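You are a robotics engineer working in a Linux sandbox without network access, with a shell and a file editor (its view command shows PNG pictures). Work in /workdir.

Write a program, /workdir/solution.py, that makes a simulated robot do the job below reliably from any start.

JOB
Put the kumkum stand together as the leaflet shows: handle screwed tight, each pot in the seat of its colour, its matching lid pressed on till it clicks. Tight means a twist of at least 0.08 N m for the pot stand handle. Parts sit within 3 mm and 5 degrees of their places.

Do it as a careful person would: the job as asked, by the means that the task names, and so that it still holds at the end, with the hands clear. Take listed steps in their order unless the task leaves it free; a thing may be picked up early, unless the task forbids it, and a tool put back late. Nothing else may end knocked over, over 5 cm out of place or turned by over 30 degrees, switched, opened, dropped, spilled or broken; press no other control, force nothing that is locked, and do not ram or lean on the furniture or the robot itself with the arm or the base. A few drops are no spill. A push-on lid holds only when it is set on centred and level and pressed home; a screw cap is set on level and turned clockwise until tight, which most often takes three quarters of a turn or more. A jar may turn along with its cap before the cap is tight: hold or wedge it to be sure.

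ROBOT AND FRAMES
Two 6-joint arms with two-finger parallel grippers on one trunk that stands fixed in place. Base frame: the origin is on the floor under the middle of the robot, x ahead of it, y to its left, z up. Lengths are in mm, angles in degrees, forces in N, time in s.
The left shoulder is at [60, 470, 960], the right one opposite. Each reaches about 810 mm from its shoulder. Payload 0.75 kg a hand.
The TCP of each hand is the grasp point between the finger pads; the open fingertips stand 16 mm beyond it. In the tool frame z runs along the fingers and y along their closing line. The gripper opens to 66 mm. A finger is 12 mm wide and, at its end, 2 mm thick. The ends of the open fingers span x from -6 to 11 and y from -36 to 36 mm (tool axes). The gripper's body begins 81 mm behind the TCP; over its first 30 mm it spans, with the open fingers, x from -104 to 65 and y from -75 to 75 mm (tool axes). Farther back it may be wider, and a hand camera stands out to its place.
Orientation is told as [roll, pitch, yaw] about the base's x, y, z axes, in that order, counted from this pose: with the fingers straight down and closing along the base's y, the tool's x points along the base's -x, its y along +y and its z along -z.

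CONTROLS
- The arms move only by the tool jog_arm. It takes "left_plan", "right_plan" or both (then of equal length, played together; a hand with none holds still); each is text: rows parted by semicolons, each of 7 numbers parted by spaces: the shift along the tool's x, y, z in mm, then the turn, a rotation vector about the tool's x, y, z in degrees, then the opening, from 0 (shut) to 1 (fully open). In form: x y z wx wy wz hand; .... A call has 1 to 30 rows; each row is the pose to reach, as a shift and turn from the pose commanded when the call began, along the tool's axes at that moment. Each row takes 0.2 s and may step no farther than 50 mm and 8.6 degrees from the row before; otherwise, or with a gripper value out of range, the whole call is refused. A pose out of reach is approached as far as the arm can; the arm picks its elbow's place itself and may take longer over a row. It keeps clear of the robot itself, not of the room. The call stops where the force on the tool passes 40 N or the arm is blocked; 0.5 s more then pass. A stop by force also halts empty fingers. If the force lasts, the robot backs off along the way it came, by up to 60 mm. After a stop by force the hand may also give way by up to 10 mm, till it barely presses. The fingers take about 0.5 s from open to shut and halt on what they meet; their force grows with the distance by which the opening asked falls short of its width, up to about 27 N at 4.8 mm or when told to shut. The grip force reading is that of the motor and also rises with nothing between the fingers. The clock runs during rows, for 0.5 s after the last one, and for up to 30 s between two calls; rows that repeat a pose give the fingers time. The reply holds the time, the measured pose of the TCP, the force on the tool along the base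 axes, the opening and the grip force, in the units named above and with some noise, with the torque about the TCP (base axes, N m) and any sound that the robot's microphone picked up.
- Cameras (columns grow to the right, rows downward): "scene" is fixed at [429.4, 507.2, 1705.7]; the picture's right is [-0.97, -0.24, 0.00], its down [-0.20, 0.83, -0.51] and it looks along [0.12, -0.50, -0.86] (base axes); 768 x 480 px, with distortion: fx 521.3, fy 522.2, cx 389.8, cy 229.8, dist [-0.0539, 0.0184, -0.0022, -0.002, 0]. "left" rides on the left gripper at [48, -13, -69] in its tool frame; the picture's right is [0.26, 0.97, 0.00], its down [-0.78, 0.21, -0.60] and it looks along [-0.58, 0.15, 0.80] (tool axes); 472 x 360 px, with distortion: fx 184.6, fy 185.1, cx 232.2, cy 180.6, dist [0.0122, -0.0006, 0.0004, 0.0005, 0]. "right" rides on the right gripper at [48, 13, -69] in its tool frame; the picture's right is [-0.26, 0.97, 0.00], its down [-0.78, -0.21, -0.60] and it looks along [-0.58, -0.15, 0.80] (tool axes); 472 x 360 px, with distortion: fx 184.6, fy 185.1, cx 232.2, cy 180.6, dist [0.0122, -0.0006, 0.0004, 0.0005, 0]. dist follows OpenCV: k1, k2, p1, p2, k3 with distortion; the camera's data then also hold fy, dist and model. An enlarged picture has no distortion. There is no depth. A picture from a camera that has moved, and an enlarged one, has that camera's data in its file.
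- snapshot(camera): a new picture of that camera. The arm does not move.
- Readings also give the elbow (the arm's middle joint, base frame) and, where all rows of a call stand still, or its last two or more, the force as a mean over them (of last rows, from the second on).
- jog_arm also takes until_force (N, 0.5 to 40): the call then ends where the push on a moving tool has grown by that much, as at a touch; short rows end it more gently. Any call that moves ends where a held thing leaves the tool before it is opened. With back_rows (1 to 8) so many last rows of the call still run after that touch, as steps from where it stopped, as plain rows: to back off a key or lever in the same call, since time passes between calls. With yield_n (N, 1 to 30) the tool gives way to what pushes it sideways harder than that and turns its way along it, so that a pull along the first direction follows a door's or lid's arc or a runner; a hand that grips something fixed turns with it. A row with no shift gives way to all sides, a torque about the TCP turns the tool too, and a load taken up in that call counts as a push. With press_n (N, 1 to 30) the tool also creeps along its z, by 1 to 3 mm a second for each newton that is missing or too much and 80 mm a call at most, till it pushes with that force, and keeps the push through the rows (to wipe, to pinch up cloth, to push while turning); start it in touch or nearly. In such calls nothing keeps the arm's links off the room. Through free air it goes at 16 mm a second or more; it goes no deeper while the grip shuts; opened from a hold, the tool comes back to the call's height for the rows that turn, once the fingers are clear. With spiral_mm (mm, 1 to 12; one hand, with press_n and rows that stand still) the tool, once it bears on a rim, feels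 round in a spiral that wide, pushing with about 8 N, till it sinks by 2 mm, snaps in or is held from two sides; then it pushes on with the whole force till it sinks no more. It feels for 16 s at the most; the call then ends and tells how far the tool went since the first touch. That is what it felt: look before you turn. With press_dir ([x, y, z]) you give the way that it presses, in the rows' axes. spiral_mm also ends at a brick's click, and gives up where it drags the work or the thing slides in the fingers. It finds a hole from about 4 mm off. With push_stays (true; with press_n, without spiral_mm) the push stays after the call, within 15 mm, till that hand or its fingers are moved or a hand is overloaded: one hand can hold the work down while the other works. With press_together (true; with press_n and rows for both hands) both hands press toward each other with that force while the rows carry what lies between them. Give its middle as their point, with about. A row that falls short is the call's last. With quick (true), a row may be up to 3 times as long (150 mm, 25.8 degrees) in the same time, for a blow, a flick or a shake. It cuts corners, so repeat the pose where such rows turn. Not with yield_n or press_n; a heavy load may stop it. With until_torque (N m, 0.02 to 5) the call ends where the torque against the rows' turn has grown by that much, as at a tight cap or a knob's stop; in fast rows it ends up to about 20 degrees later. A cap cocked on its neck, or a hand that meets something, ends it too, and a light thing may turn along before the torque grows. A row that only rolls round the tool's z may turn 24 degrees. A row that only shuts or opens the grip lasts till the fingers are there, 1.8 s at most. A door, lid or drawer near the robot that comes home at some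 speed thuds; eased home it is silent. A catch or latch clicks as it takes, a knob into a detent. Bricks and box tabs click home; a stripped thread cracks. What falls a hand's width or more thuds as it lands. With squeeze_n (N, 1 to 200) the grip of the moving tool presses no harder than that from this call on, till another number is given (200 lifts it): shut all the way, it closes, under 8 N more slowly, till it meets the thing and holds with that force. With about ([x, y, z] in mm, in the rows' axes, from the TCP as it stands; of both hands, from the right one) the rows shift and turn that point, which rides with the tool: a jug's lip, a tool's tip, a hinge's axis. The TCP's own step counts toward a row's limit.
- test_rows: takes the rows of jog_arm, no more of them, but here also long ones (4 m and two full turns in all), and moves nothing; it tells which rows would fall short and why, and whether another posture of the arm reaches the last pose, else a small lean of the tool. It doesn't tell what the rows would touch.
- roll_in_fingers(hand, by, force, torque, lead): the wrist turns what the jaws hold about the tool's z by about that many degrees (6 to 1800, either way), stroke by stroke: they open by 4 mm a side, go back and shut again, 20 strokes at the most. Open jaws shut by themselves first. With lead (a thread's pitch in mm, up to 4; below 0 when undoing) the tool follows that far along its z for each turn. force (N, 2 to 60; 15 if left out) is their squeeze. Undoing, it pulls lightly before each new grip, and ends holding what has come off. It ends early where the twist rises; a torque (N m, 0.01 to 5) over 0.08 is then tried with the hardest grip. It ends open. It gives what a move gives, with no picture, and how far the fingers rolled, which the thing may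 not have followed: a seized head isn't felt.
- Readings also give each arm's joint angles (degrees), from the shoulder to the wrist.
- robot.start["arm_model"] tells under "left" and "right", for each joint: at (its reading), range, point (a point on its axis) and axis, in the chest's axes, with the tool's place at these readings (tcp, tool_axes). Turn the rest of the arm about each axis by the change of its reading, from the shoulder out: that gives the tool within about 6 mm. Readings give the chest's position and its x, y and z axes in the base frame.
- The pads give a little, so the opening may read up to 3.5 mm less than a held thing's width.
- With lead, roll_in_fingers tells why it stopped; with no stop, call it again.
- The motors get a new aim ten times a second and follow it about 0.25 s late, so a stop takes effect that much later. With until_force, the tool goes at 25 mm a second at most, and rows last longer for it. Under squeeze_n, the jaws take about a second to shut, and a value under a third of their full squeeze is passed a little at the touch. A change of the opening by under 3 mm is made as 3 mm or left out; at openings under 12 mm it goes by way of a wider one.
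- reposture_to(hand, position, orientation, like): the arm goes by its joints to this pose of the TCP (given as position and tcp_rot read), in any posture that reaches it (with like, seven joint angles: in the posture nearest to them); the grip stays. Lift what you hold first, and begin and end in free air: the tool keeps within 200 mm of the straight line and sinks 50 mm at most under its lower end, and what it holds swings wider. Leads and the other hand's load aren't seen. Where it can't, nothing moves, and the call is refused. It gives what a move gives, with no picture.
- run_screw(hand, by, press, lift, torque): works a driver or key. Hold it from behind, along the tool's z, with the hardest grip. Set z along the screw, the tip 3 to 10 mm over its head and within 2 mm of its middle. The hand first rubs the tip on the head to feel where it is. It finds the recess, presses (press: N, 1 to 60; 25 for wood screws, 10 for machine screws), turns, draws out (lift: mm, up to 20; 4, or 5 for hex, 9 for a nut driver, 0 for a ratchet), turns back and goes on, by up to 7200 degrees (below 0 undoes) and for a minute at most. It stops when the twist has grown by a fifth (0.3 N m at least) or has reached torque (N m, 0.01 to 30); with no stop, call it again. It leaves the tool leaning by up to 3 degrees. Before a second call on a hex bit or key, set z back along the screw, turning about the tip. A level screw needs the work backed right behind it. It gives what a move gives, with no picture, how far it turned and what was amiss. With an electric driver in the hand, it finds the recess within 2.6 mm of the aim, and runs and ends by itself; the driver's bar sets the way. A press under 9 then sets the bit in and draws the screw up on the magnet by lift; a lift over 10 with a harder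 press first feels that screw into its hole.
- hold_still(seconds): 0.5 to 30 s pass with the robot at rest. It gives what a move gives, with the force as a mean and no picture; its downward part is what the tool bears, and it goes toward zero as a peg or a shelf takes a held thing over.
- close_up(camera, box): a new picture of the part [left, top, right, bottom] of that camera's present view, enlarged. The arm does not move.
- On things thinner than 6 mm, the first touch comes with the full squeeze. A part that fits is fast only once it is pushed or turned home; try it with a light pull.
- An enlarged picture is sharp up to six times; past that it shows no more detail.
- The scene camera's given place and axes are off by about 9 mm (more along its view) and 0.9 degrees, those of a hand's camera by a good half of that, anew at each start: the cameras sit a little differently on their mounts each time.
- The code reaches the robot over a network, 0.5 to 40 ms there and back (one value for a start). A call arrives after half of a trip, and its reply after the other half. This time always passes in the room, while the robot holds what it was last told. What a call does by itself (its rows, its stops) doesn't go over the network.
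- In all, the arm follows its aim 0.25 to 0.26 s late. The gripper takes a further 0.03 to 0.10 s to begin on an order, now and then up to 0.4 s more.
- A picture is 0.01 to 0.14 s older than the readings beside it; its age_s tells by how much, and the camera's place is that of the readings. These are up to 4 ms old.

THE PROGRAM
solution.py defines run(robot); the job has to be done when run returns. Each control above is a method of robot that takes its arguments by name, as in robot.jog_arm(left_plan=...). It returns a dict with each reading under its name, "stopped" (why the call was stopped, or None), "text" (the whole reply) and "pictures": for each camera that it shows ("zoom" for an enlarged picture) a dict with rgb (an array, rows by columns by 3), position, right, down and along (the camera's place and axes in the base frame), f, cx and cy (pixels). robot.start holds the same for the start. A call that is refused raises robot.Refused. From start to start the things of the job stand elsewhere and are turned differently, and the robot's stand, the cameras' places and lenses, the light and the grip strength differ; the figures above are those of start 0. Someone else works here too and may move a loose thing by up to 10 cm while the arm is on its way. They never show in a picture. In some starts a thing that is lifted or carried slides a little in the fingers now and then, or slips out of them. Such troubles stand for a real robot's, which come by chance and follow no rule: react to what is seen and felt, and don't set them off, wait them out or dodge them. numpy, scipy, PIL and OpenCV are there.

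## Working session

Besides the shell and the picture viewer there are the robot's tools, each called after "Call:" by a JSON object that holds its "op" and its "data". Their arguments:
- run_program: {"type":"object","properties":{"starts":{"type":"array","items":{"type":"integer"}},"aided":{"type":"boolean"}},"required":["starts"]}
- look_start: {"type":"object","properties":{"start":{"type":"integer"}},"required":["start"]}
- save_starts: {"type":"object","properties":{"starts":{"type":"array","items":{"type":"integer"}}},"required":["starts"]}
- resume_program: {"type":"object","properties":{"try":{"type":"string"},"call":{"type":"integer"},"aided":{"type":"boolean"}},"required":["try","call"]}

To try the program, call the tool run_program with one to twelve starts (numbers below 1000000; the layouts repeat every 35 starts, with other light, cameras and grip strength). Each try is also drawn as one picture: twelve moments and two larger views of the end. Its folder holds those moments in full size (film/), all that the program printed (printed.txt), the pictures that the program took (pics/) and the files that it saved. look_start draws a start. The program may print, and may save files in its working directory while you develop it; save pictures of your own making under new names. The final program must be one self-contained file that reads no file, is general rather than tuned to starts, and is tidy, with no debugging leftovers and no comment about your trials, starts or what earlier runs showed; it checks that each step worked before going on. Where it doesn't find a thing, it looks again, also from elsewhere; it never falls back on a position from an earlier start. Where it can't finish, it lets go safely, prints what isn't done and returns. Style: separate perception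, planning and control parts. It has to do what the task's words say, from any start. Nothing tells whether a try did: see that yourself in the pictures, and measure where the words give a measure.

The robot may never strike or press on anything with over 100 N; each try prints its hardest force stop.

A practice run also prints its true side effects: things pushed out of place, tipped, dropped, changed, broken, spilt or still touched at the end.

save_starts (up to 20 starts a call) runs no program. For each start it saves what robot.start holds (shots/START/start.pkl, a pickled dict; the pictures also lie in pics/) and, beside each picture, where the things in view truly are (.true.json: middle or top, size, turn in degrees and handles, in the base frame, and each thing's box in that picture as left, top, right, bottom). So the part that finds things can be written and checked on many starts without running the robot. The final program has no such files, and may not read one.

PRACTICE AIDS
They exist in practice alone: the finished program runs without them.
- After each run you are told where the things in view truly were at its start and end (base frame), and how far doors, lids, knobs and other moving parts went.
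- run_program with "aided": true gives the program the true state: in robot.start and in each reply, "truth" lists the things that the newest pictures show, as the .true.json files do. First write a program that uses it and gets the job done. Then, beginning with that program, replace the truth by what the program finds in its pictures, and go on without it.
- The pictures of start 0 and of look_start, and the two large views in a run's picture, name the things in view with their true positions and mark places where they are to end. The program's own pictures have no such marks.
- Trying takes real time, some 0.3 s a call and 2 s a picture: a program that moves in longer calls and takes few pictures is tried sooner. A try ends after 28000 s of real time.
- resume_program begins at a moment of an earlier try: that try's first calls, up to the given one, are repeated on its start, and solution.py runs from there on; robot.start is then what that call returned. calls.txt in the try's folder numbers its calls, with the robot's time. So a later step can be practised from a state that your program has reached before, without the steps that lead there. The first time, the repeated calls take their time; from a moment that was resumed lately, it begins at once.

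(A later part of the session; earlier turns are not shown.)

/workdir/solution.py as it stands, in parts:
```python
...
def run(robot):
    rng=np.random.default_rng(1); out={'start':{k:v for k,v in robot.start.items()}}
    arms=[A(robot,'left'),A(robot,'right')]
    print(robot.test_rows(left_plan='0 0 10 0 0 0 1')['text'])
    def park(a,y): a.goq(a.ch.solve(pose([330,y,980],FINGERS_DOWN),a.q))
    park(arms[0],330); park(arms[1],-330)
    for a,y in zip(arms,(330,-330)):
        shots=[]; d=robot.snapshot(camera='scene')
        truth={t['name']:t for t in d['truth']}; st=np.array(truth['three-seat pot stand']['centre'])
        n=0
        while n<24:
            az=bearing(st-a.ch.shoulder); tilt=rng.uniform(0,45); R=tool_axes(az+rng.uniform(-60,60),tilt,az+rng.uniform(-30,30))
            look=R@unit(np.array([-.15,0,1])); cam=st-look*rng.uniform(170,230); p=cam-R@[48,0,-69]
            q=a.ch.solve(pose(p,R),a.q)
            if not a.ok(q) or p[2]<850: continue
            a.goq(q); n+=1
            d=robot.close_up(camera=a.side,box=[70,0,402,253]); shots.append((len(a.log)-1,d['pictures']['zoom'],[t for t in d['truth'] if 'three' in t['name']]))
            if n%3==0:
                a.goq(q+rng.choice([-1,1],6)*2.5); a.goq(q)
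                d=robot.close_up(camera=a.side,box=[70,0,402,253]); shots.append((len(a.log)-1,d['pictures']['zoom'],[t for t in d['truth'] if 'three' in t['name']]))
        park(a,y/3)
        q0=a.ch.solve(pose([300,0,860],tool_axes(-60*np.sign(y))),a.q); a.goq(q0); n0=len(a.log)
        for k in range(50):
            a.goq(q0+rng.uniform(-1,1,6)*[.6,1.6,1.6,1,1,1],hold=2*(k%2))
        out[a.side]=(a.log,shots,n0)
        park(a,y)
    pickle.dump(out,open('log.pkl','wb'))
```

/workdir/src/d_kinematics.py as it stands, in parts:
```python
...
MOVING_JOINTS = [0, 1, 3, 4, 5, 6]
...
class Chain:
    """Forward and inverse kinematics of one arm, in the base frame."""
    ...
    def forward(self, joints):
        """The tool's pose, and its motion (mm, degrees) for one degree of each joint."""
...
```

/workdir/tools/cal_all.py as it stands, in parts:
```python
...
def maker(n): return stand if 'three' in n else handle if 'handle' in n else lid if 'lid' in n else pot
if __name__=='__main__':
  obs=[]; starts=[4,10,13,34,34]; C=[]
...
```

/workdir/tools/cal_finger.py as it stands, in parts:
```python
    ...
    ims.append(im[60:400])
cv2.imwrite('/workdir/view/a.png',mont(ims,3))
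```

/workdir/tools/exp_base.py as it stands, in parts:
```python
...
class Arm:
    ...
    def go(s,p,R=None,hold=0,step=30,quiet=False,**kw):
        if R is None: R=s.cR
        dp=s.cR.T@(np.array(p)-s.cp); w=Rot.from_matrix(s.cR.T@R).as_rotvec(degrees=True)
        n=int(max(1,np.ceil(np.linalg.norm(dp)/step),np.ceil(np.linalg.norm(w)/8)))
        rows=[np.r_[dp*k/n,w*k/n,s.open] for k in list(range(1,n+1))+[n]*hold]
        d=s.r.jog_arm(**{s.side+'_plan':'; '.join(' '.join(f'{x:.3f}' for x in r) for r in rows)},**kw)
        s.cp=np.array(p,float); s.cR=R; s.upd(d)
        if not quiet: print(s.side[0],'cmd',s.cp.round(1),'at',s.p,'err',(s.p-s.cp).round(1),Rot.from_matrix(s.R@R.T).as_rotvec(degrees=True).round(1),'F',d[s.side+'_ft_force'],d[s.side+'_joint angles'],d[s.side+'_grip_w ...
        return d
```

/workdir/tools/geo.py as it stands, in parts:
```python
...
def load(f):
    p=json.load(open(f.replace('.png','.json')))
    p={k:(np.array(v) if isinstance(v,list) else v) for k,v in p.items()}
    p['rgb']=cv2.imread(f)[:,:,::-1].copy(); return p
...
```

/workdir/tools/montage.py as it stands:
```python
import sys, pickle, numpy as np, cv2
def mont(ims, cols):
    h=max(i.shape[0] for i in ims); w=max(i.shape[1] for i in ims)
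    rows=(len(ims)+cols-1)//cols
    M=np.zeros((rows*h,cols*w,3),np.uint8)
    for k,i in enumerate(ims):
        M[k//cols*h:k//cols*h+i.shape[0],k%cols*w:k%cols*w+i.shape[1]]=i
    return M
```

Call:
{"op": "run_program", "data": {"starts": [18,13], "aided": true}}

```text
start 18: the program crashed; ended at 22 s after 16 calls; force stops 0; side effects: none; picture: runs/008_start18/film.png
truly, at the start (base frame, mm): three-seat pot stand middle [456.0, -31.0, 754.0], turned -81.0 degrees; red powder pot middle [423.0, 235.0, 762.0], turned -86.0 degrees; yellow powder pot middle [501.0, 240.0, 762.0], turned -86.0 degrees; green powder pot middle [430.0, 145.0, 762.0], turned -86.0 degrees; pot stand handle middle [526.0, -297.0, 791.0], turned -89.0 degrees; red pot lid middle [448.0, -298.0, 763.0], turned -89.0 degrees; yellow pot lid middle [447.0, -208.0, 763.0], turned -89.0 degrees; green pot lid middle [525.0, -207.0, 763.0], turned -89.0 degrees; pot lid tray middle [486.0, -253.0, 748.0], turned -89.0 degrees; powder pot tray middle [465.0, 192.0, 746.0], turned -86.0 degrees
truly, at the end (base frame, mm): three-seat pot stand middle [456.0, -31.0, 754.0], turned -81.0 degrees; red powder pot middle [423.0, 235.0, 762.0], turned -86.0 degrees; yellow powder pot middle [501.0, 240.0, 762.0], turned -86.0 degrees; green powder pot middle [430.0, 145.0, 762.0], turned -86.0 degrees; pot stand handle middle [526.0, -297.0, 791.0], turned -89.0 degrees; red pot lid middle [448.0, -298.0, 763.0], turned -89.0 degrees; yellow pot lid middle [447.0, -208.0, 763.0], turned -89.0 degrees; green pot lid middle [525.0, -207.0, 763.0], turned -89.0 degrees; powder pot tray middle [465.0, 192.0, 746.0], turned -86.0 degrees; pot lid tray middle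 [486.0, -253.0, 748.0], turned -89.0 degrees; kumkum stand leaflet middle [743.0, 0.0, 873.0], turned -87.0 degrees
every row is in reach
Traceback (most recent call last):
  File "solution.py", line 354, in run
    a.goq(q); n+=1
    ~~~~~^^^
  File "solution.py", line 333, in goq
    d=s.r.jog_arm(**{s.side+'_plan':';'.join(rows)}); s.qc=qc; s.rec(d)
Refused: the rows must be a list of 1 to 30 entries

start 13: the program crashed; ended at 16 s after 16 calls; force stops 0; side effects: none; picture: runs/008_start13/film.png
truly, at the start (base frame, mm): three-seat pot stand middle [472.0, -12.0, 754.0], turned -107.0 degrees; red powder pot middle [432.0, 245.0, 762.0], turned -90.0 degrees; yellow powder pot middle [510.0, 245.0, 762.0], turned -90.0 degrees; green powder pot middle [432.0, 155.0, 762.0], turned -90.0 degrees; pot stand handle middle [524.0, -314.0, 791.0], turned -106.0 degrees; red pot lid middle [449.0, -292.0, 763.0], turned -106.0 degrees; yellow pot lid middle [474.0, -205.0, 763.0], turned -106.0 degrees; green pot lid middle [549.0, -227.0, 763.0], turned -106.0 degrees; pot lid tray middle [498.0, -259.0, 748.0], turned -106.0 degrees; powder pot tray middle [470.0, 200.0, 746.0], turned -90.0 degrees; kumkum stand leaflet middle [745.0, -36.0, 873.0], turned -87.0 degrees
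truly, at the end (base frame, mm): three-seat pot stand middle [472.0, -12.0, 754.0], turned -107.0 degrees; red powder pot middle [432.0, 245.0, 762.0], turned -90.0 degrees; yellow powder pot middle [510.0, 245.0, 762.0], turned -90.0 degrees; green powder pot middle [432.0, 155.0, 762.0], turned -90.0 degrees; pot stand handle middle [524.0, -314.0, 791.0], turned -106.0 degrees; red pot lid middle [449.0, -292.0, 763.0], turned -106.0 degrees; yellow pot lid middle [474.0, -205.0, 763.0], turned -106.0 degrees; green pot lid middle [549.0, -227.0, 763.0], turned -106.0 degrees; powder pot tray middle [470.0, 200.0, 746.0], turned -90.0 degrees; kumkum stand leaflet middle [745.0, -36.0, 873.0], turned -87.0 degrees; pot lid tray middle [498.0, -259.0, 748.0], turned -106.0 degrees
every row is in reach
Traceback (most recent call last):
  File "solution.py", line 354, in run
    a.goq(q); n+=1
    ~~~~~^^^
  File "solution.py", line 333, in goq
    d=s.r.jog_arm(**{s.side+'_plan':';'.join(rows)}); s.qc=qc; s.rec(d)
Refused: the rows must be a list of 1 to 30 entries
```

```bash
cd /workdir; sed -i 's/if not a.ok(q) or p\[2\]<850: continue/if not a.ok(q) or p[2]<850 or abs(q[3])>70 or (n and np.abs(q-a.qc).max()>100): continue/' solution.py
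```

```text
(no output)
```

Call:
{"op": "run_program", "data": {"starts": [18,13], "aided": true}}

```text
start 18: the program ran to its end; ended at 278 s after 255 calls; force stops 0; side effects: none; picture: runs/009_start18/film.png
truly, at the start (base frame, mm): three-seat pot stand middle [456.0, -31.0, 754.0], turned -81.0 degrees; red powder pot middle [423.0, 235.0, 762.0], turned -86.0 degrees; yellow powder pot middle [501.0, 240.0, 762.0], turned -86.0 degrees; green powder pot middle [430.0, 145.0, 762.0], turned -86.0 degrees; pot stand handle middle [526.0, -297.0, 791.0], turned -89.0 degrees; red pot lid middle [448.0, -298.0, 763.0], turned -89.0 degrees; yellow pot lid middle [447.0, -208.0, 763.0], turned -89.0 degrees; green pot lid middle [525.0, -207.0, 763.0], turned -89.0 degrees; pot lid tray middle [486.0, -253.0, 748.0], turned -89.0 degrees; powder pot tray middle [465.0, 192.0, 746.0], turned -86.0 degrees
truly, at the end (base frame, mm): three-seat pot stand middle [456.0, -31.0, 754.0], turned -81.0 degrees; red powder pot middle [423.0, 235.0, 762.0], turned -86.0 degrees; yellow powder pot middle [501.0, 240.0, 762.0], turned -86.0 degrees; green powder pot middle [430.0, 145.0, 762.0], turned -86.0 degrees; pot stand handle middle [526.0, -297.0, 791.0], turned -89.0 degrees; red pot lid middle [448.0, -298.0, 763.0], turned -89.0 degrees; yellow pot lid middle [447.0, -208.0, 763.0], turned -89.0 degrees; green pot lid middle [525.0, -207.0, 763.0], turned -89.0 degrees; pot lid tray middle [486.0, -253.0, 748.0], turned -89.0 degrees; powder pot tray middle [465.0, 192.0, 746.0], turned -86.0 degrees
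every row is in reach

start 13: the program crashed; ended at 43 s after 41 calls; force stops 0; side effects: none; picture: runs/009_start13/film.png
truly, at the start (base frame, mm): three-seat pot stand middle [472.0, -12.0, 754.0], turned -107.0 degrees; red powder pot middle [432.0, 245.0, 762.0], turned -90.0 degrees; yellow powder pot middle [510.0, 245.0, 762.0], turned -90.0 degrees; green powder pot middle [432.0, 155.0, 762.0], turned -90.0 degrees; pot stand handle middle [524.0, -314.0, 791.0], turned -106.0 degrees; red pot lid middle [449.0, -292.0, 763.0], turned -106.0 degrees; yellow pot lid middle [474.0, -205.0, 763.0], turned -106.0 degrees; green pot lid middle [549.0, -227.0, 763.0], turned -106.0 degrees; pot lid tray middle [498.0, -259.0, 748.0], turned -106.0 degrees; powder pot tray middle [470.0, 200.0, 746.0], turned -90.0 degrees; kumkum stand leaflet middle [745.0, -36.0, 873.0], turned -87.0 degrees
truly, at the end (base frame, mm): three-seat pot stand middle [472.0, -12.0, 754.0], turned -107.0 degrees; red powder pot middle [432.0, 245.0, 762.0], turned -90.0 degrees; yellow powder pot middle [510.0, 245.0, 762.0], turned -90.0 degrees; green powder pot middle [432.0, 155.0, 762.0], turned -90.0 degrees; pot stand handle middle [524.0, -314.0, 791.0], turned -106.0 degrees; red pot lid middle [449.0, -292.0, 763.0], turned -106.0 degrees; yellow pot lid middle [474.0, -205.0, 763.0], turned -106.0 degrees; green pot lid middle [549.0, -227.0, 763.0], turned -106.0 degrees; powder pot tray middle [470.0, 200.0, 746.0], turned -90.0 degrees; kumkum stand leaflet middle [745.0, -36.0, 873.0], turned -87.0 degrees; pot lid tray middle [498.0, -259.0, 748.0], turned -106.0 degrees
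every row is in reach
Traceback (most recent call last):
  File "solution.py", line 354, in run
    a.goq(q); n+=1
    ~~~~~^^^
  File "solution.py", line 333, in goq
    d=s.r.jog_arm(**{s.side+'_plan':';'.join(rows)}); s.qc=qc; s.rec(d)
Refused: row 1 steps farther than a row can; nothing moved
```

```bash
cd /workdir; cat > tools/build.sh <<'E'
#!/bin/bash
cd /workdir; cat src/[a-z]_*.py > tools/lib.py
E
chmod +x tools/build.sh; tools/build.sh; cd tools; cat > an1.py <<'E'
from lib import *; import pickle
from PIL import Image, ImageDraw
from montage import mont
np.set_printoptions(suppress=True,precision=3,linewidth=200)
def scatter(x,y,title,c=None,size=(310,260)):
    im=np.full((size[1],size[0],3),255,np.uint8); lo=np.array([min(x),min(y)]); hi=np.array([max(x),max(y)]); d=hi-lo+1e-9
    f=lambda a,b:(int(15+(a-lo[0])/d[0]*(size[0]-30)),int(size[1]-15-(b-lo[1])/d[1]*(size[1]-45)))
    cv2.line(im,f(lo[0],0),f(hi[0],0),(200,200,200)); cv2.line(im,f(0,lo[1]),f(0,hi[1]),(200,200,200))
    for k,(a,b) in enumerate(zip(x,y)): cv2.circle(im,f(a,b),2,(255,0,0) if c is None or c[k] else (0,0,255),-1)
    cv2.putText(im,f'{title} x[{lo[0]:.2f},{hi[0]:.2f}] y[{lo[1]:.2f},{hi[1]:.2f}]',(2,14),0,.42,(0,0,0)); cv2.rectangle(im,(0,0),size,(0,0,0)); return im
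if __name__=='__main__':
  o=pickle.load(open('/workdir/runs/009_start18/log.pkl','rb')); ims=[]
  for side in('left','right'):
    ch=Chain(o['start'],side); log,shots,n0=o[side]
    qc=np.array([l[0] for l in log]); q=np.array([l[1] for l in log]); qr=np.array([np.array(l[2][side+'_joint angles'])[MOVING_JOINTS] for l in log])
    print(side,'ik-read',(q-qr).mean(0),(q-qr).std(0))
    tau=np.array([ch.forward(l[1])[1].T@np.r_[np.array(l[2][side+'_ft_force'])*57.3/1000,l[2][side+'_torque']] for l in log])
    e=qc-q; dq=np.diff(q,axis=0,prepend=q[:1]); small=np.arange(len(q))>=n0
    for j in range(6): print(j,'kp Nm/deg',np.polyfit(e[:,j],tau[:,j],1),'res',np.std(tau[:,j]-np.polyval(np.polyfit(e[:,j],tau[:,j],1),e[:,j])))
    ims+=[scatter(np.clip(dq[:,j],-2.5,2.5),e[:,j],f'{side[0]}{j} e~dq',small) for j in range(6)]
    if side=='right': ims+=[scatter(e[:,j],tau[:,j],f'{side[0]}{j} tau~e',small) for j in range(6)]
  cv2.imwrite('/workdir/view/a.png',mont(ims,6))
E
python3 an1.py
```

```text
left ik-read [-0.009  0.033 -0.039 -0.003  0.027  0.001] [0.033 0.052 0.067 0.054 0.058 0.066]
0 kp Nm/deg [-0.333  0.041] res 0.3094251435883905
1 kp Nm/deg [-0.461 -0.051] res 0.748788780699776
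2 kp Nm/deg [-1.155  0.788] res 1.3289001901281974
3 kp Nm/deg [-0.026 -0.006] res 0.1111464135166384
4 kp Nm/deg [-0.045 -0.057] res 1.0836022975744453
5 kp Nm/deg [ 0.017 -0.002] res 0.03202085326057711
right ik-read [-0.01   0.008  0.005  0.014 -0.017 -0.01 ] [0.035 0.04  0.062 0.052 0.064 0.063]
0 kp Nm/deg [-0.332  0.022] res 0.3259162941245899
1 kp Nm/deg [-0.565 -0.036] res 0.8409285323906388
2 kp Nm/deg [-1.784  0.284] res 1.2235072771184672
3 kp Nm/deg [-0.027  0.018] res 0.11268228912666947
4 kp Nm/deg [0.371 0.317] res 1.050260824960075
5 kp Nm/deg [ 0.011 -0.003] res 0.02738564237839081
```

View /workdir/view/a.png

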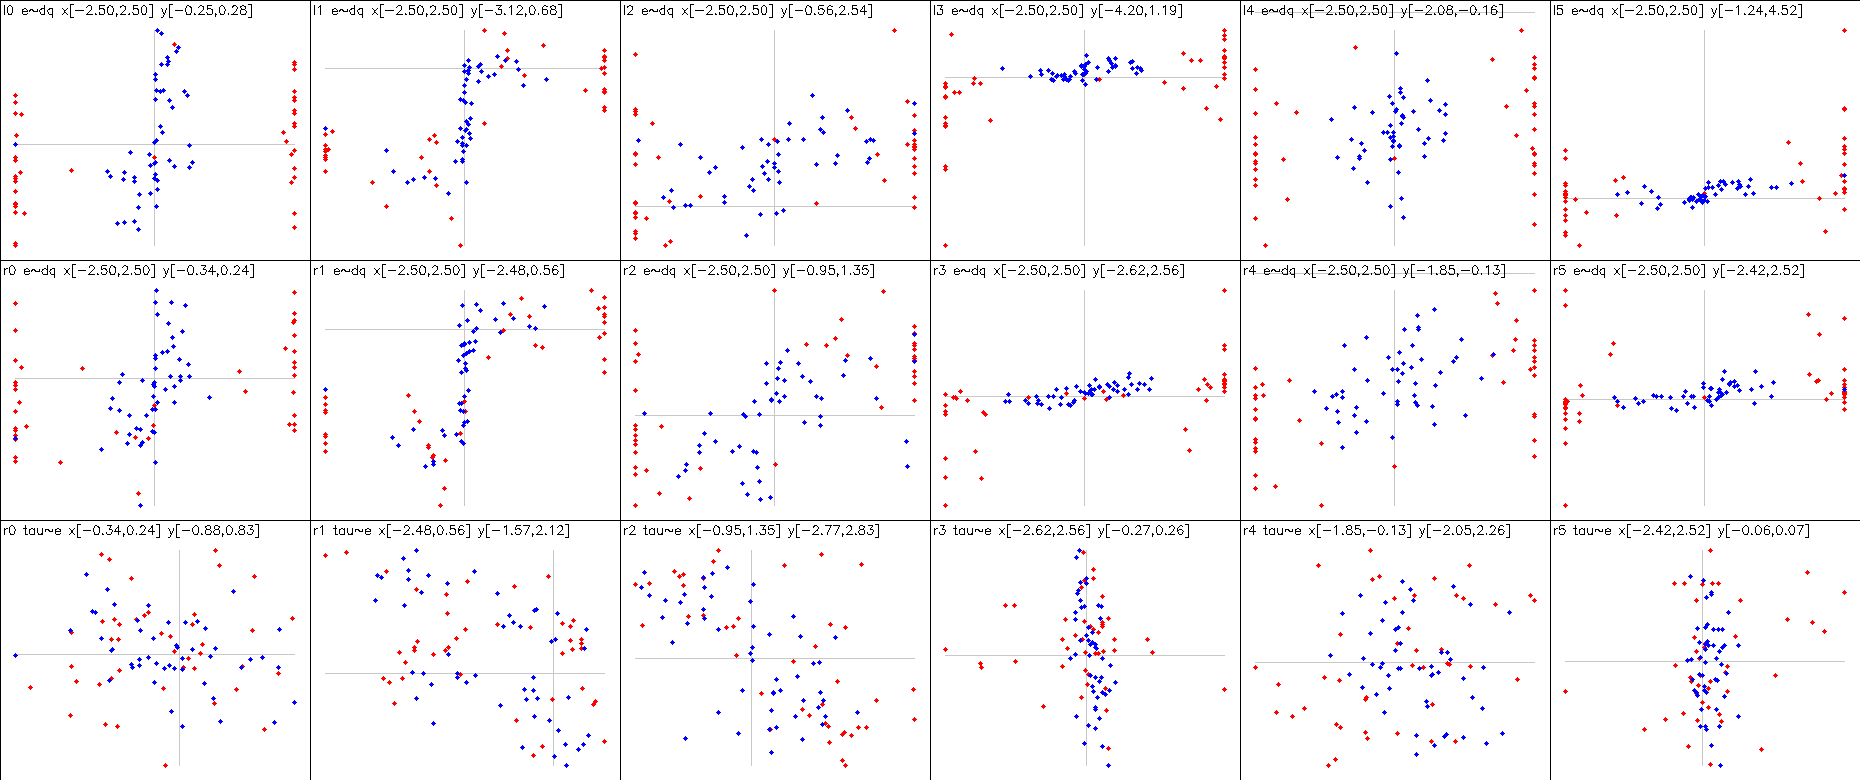

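```bash
cd /workdir/tools; python3 - <<'E'
from an1 import *
np.set_printoptions(precision=2,formatter={'float':'{:6.2f}'.format})
o=pickle.load(open('/workdir/runs/009_start18/log.pkl','rb'))
side='right'; log,shots,n0=o[side]
for k in range(n0,n0+26):
    print(k%2, 'dqc',log[k][0]-log[k-1][0],'dq',log[k][1]-log[k-1][1],'e',log[k][0]-log[k][1], np.array(log[k][2]['right_ft_force']))
E
```

```text
1 dqc [  0.39   0.88  -0.82  -0.41   0.91  -0.28] dq [  0.33   1.14  -1.26  -0.30   0.73  -0.39] e [  0.08   0.05  -0.19  -0.19  -0.90   0.07] [ -2.80  -7.70  -0.60]
0 dqc [ -0.64  -0.18  -0.35   0.38  -1.20   0.36] dq [ -0.46   0.16  -0.56   0.14  -1.11   0.31] e [ -0.10  -0.29   0.01   0.04  -0.99   0.12] [ -0.10  -0.60   1.20]
1 dqc [  0.38  -0.26   0.96   0.81   0.96   0.78] dq [  0.34   0.03   0.42   0.59   0.42   0.58] e [ -0.06  -0.57   0.56   0.27  -0.45   0.32] [  1.90   3.40   0.00]
0 dqc [ -0.19   0.29  -0.01  -1.22  -0.37   0.03] dq [ -0.15  -0.07   0.17  -0.84  -0.05  -0.02] e [ -0.10  -0.21   0.38  -0.11  -0.77   0.37] [  0.70   1.10   0.30]
1 dqc [  0.43  -1.42  -0.65   0.99   0.11  -0.16] dq [  0.35  -0.02  -0.28   0.53   0.37   0.20] e [ -0.02  -1.62   0.01   0.34  -1.03  -0.00] [  0.90   1.30  -2.40]
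0 dqc [ -0.79   1.84   0.65  -1.00  -0.72   0.26] dq [ -0.76   0.21   0.10  -0.45  -0.69  -0.03] e [ -0.05   0.02   0.57  -0.21  -1.07   0.29] [  0.10   0.80   2.80]
1 dqc [  0.97  -2.49  -0.38   0.89  -0.62  -1.92] dq [  0.97  -0.57  -0.15   0.44  -0.50  -1.46] e [ -0.05  -1.90   0.34   0.23  -1.18  -0.17] [ -0.10  -1.20  -3.20]
0 dqc [ -1.09   2.51   0.06  -0.80   1.52   0.57] dq [ -0.95   0.64  -0.15  -0.56   1.04   0.30] e [ -0.19  -0.03   0.56  -0.01  -0.71   0.09] [ -1.90  -1.00   1.60]
1 dqc [  0.83  -1.60  -0.12   0.14  -1.25  -0.49] dq [  0.60  -0.06   0.04   0.07  -0.68  -0.31] e [  0.04  -1.57   0.40   0.06  -1.27  -0.08] [  0.50   2.00  -3.40]
0 dqc [  0.16   1.60   0.52   0.60   1.39   0.63] dq [  0.13   0.19   0.23   0.50   1.26   0.39] e [  0.07  -0.17   0.69   0.16  -1.14   0.16] [ -1.00  -3.70   1.30]
1 dqc [ -0.19  -0.36  -1.22  -1.10  -0.22   0.63] dq [ -0.04   0.01  -0.53  -0.64  -0.05   0.43] e [ -0.08  -0.54  -0.00  -0.30  -1.31   0.36] [ -1.80  -3.90  -0.40]
0 dqc [ -0.63   0.23   2.31   0.39  -0.82  -1.19] dq [ -0.63   0.03   1.70  -0.01  -1.03  -0.92] e [ -0.09  -0.34   0.61   0.10  -1.10   0.09] [  1.20   3.50   1.80]
1 dqc [  0.31  -2.29  -0.82   0.58   0.48  -0.08] dq [  0.05  -0.70  -0.36   0.40   0.35   0.04] e [  0.17  -1.93   0.15   0.29  -0.97  -0.03] [  0.10  -0.10  -2.60]
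0 dqc [  0.21   2.06  -1.28  -0.06   0.47   0.24] dq [  0.24   0.15  -1.16   0.10   0.71   0.21] e [  0.15  -0.02   0.02   0.13  -1.21   0.01] [ -3.20  -6.50   0.20]
1 dqc [  0.35   0.70   1.82   0.55  -1.09   0.94] dq [  0.29   0.54   1.25   0.57  -1.22   0.53] e [  0.20   0.14   0.60   0.11  -1.08   0.42] [  0.80   1.10   3.00]
0 dqc [  0.02  -2.97   0.35  -1.27   1.06  -0.05] dq [  0.01  -1.30   0.74  -1.06   0.41   0.11] e [  0.21  -1.52   0.21  -0.10  -0.43   0.26] [  3.00   6.70  -1.80]
1 dqc [ -0.15   1.14  -1.19   1.37  -1.46  -0.97] dq [  0.00  -0.03  -0.27   0.97  -0.94  -0.77] e [  0.05  -0.36  -0.71   0.30  -0.95   0.07] [ -2.20  -3.70  -0.40]
0 dqc [  0.21   1.64  -0.97   0.10   0.39   1.47] dq [  0.02   1.25  -1.36   0.43   0.07   0.90] e [  0.24   0.03  -0.32  -0.04  -0.63   0.64] [ -3.10  -8.00   0.30]
1 dqc [ -0.08  -2.85  -0.44  -1.29   1.33  -0.20] dq [  0.19  -1.19  -0.38  -1.36   1.54   0.28] e [ -0.03  -1.63  -0.38   0.03  -0.84   0.17] [  0.00  -0.30  -4.00]
0 dqc [ -0.62   2.67   0.95   0.04  -1.48   0.34] dq [ -0.64   0.87   0.06   0.00  -0.93   0.27] e [ -0.01   0.17   0.51   0.07  -1.39   0.24] [  0.10  -0.30   1.00]
1 dqc [  0.50  -1.27  -0.14   1.24   0.41  -1.50] dq [  0.44  -0.06   0.16   1.14   0.05  -1.18] e [  0.05  -1.04   0.21   0.17  -1.02  -0.08] [  1.20   1.50  -0.50]
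0 dqc [ -0.45   0.82   1.62  -1.71   1.10   0.93] dq [ -0.23  -0.01   2.37  -1.43   0.41   0.46] e [ -0.17  -0.20  -0.54  -0.12  -0.33   0.39] [  2.60   6.50  -0.20]
1 dqc [ -0.43   0.38   0.64   1.46  -1.87  -0.40] dq [ -0.27   0.05  -0.07   0.80  -1.02   0.11] e [ -0.34   0.13   0.17   0.54  -1.19  -0.13] [  1.50   2.80   1.90]
0 dqc [  0.63   0.16  -1.50  -1.52   1.85   0.96] dq [  0.22  -0.05  -0.49  -0.78   1.19   0.53] e [  0.07   0.34  -0.84  -0.21  -0.53   0.30] [ -2.90  -5.40   0.40]
1 dqc [ -0.12  -2.67   1.08   1.33   0.08  -1.89] dq [ -0.03  -0.93   0.08   0.84   0.30  -1.56] e [ -0.02  -1.40   0.15   0.28  -0.75  -0.03] [  4.20   6.30  -1.80]
0 dqc [ -0.06   0.74  -2.34  -0.01  -1.26   0.06] dq [  0.01  -0.06  -1.60   0.11  -1.04   0.07] e [ -0.08  -0.60  -0.58   0.16  -0.97  -0.04] [ -1.20  -2.50  -1.80]
```

```bash
cd /workdir/tools; python3 - <<'E'
from an1 import *
o=pickle.load(open('/workdir/runs/009_start18/log.pkl','rb')); ims=[]
for side in('left','right'):
    log,shots,n0=o[side]; log=log[n0-1:n0+50]
    qc=np.array([l[0] for l in log]); q=np.array([l[1] for l in log]); e=(qc-q)[1:]; dq=np.diff(q,axis=0); dqc=np.diff(qc,axis=0)
    for j in range(6):
        m=np.abs(dq[:,j])>.15
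        ims.append(scatter(q[1:][m,j],e[m,j],f'{side[0]}{j} e~q',dq[m,j]>0))
        A=np.c_[np.ones(m.sum()),np.sign(dq[m,j]),dqc[m]]; x=np.linalg.lstsq(A,e[m,j],rcond=None)[0]; print(side,j,x,np.std(e[m,j]-A@x), np.std(e[m,j]-A[:,:2]@np.linalg.lstsq(A[:,:2],e[m,j],rcond=None)[0]))
cv2.imwrite('/workdir/view/a.png',mont(ims,6))
E
```

```text
left 0 [-0.009  0.185 -0.112  0.001  0.028 -0.061 -0.004  0.009] 0.08159272370648062 0.08958594451048872
left 1 [-0.916  0.841  0.049  0.046 -0.065  0.122  0.004  0.037] 0.1623136199054393 0.18326297501896316
left 2 [ 0.634  0.169  0.075 -0.017  0.115 -0.054 -0.011  0.007] 0.31210469478974245 0.3281971874111593
left 3 [ 0.177  0.177  0.028 -0.004 -0.018 -0.048  0.053  0.011] 0.09059443327911637 0.09799726351754501
left 4 [-1.061 -0.15   0.034 -0.022  0.005  0.068  0.364  0.038] 0.1887098129234618 0.24538484062296712
left 5 [ 0.168  0.153 -0.003 -0.021  0.014 -0.026  0.091  0.021] 0.11805201032800551 0.13088357394578984
right 0 [-0.037  0.081  0.055  0.03  -0.    -0.031 -0.023 -0.009] 0.07165826585136924 0.08263378565679477
right 1 [-0.765  0.758  0.114  0.076  0.076 -0.121 -0.039 -0.075] 0.15933218915641104 0.20420591012370737
right 2 [-0.032  0.177 -0.16  -0.006  0.053  0.094  0.067 -0.053] 0.3297112444183232 0.3501936176574209
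right 3 [ 0.078  0.082 -0.01  -0.01   0.017  0.095  0.002 -0.033] 0.1069249156031154 0.12711406641358783
right 4 [-0.862 -0.026 -0.084 -0.046  0.053 -0.018  0.149  0.073] 0.19225427971561848 0.23276050774292573
right 5 [ 0.145  0.011  0.01   0.004  0.023 -0.048 -0.055  0.16 ] 0.1263692812495186 0.16110022208263208
```

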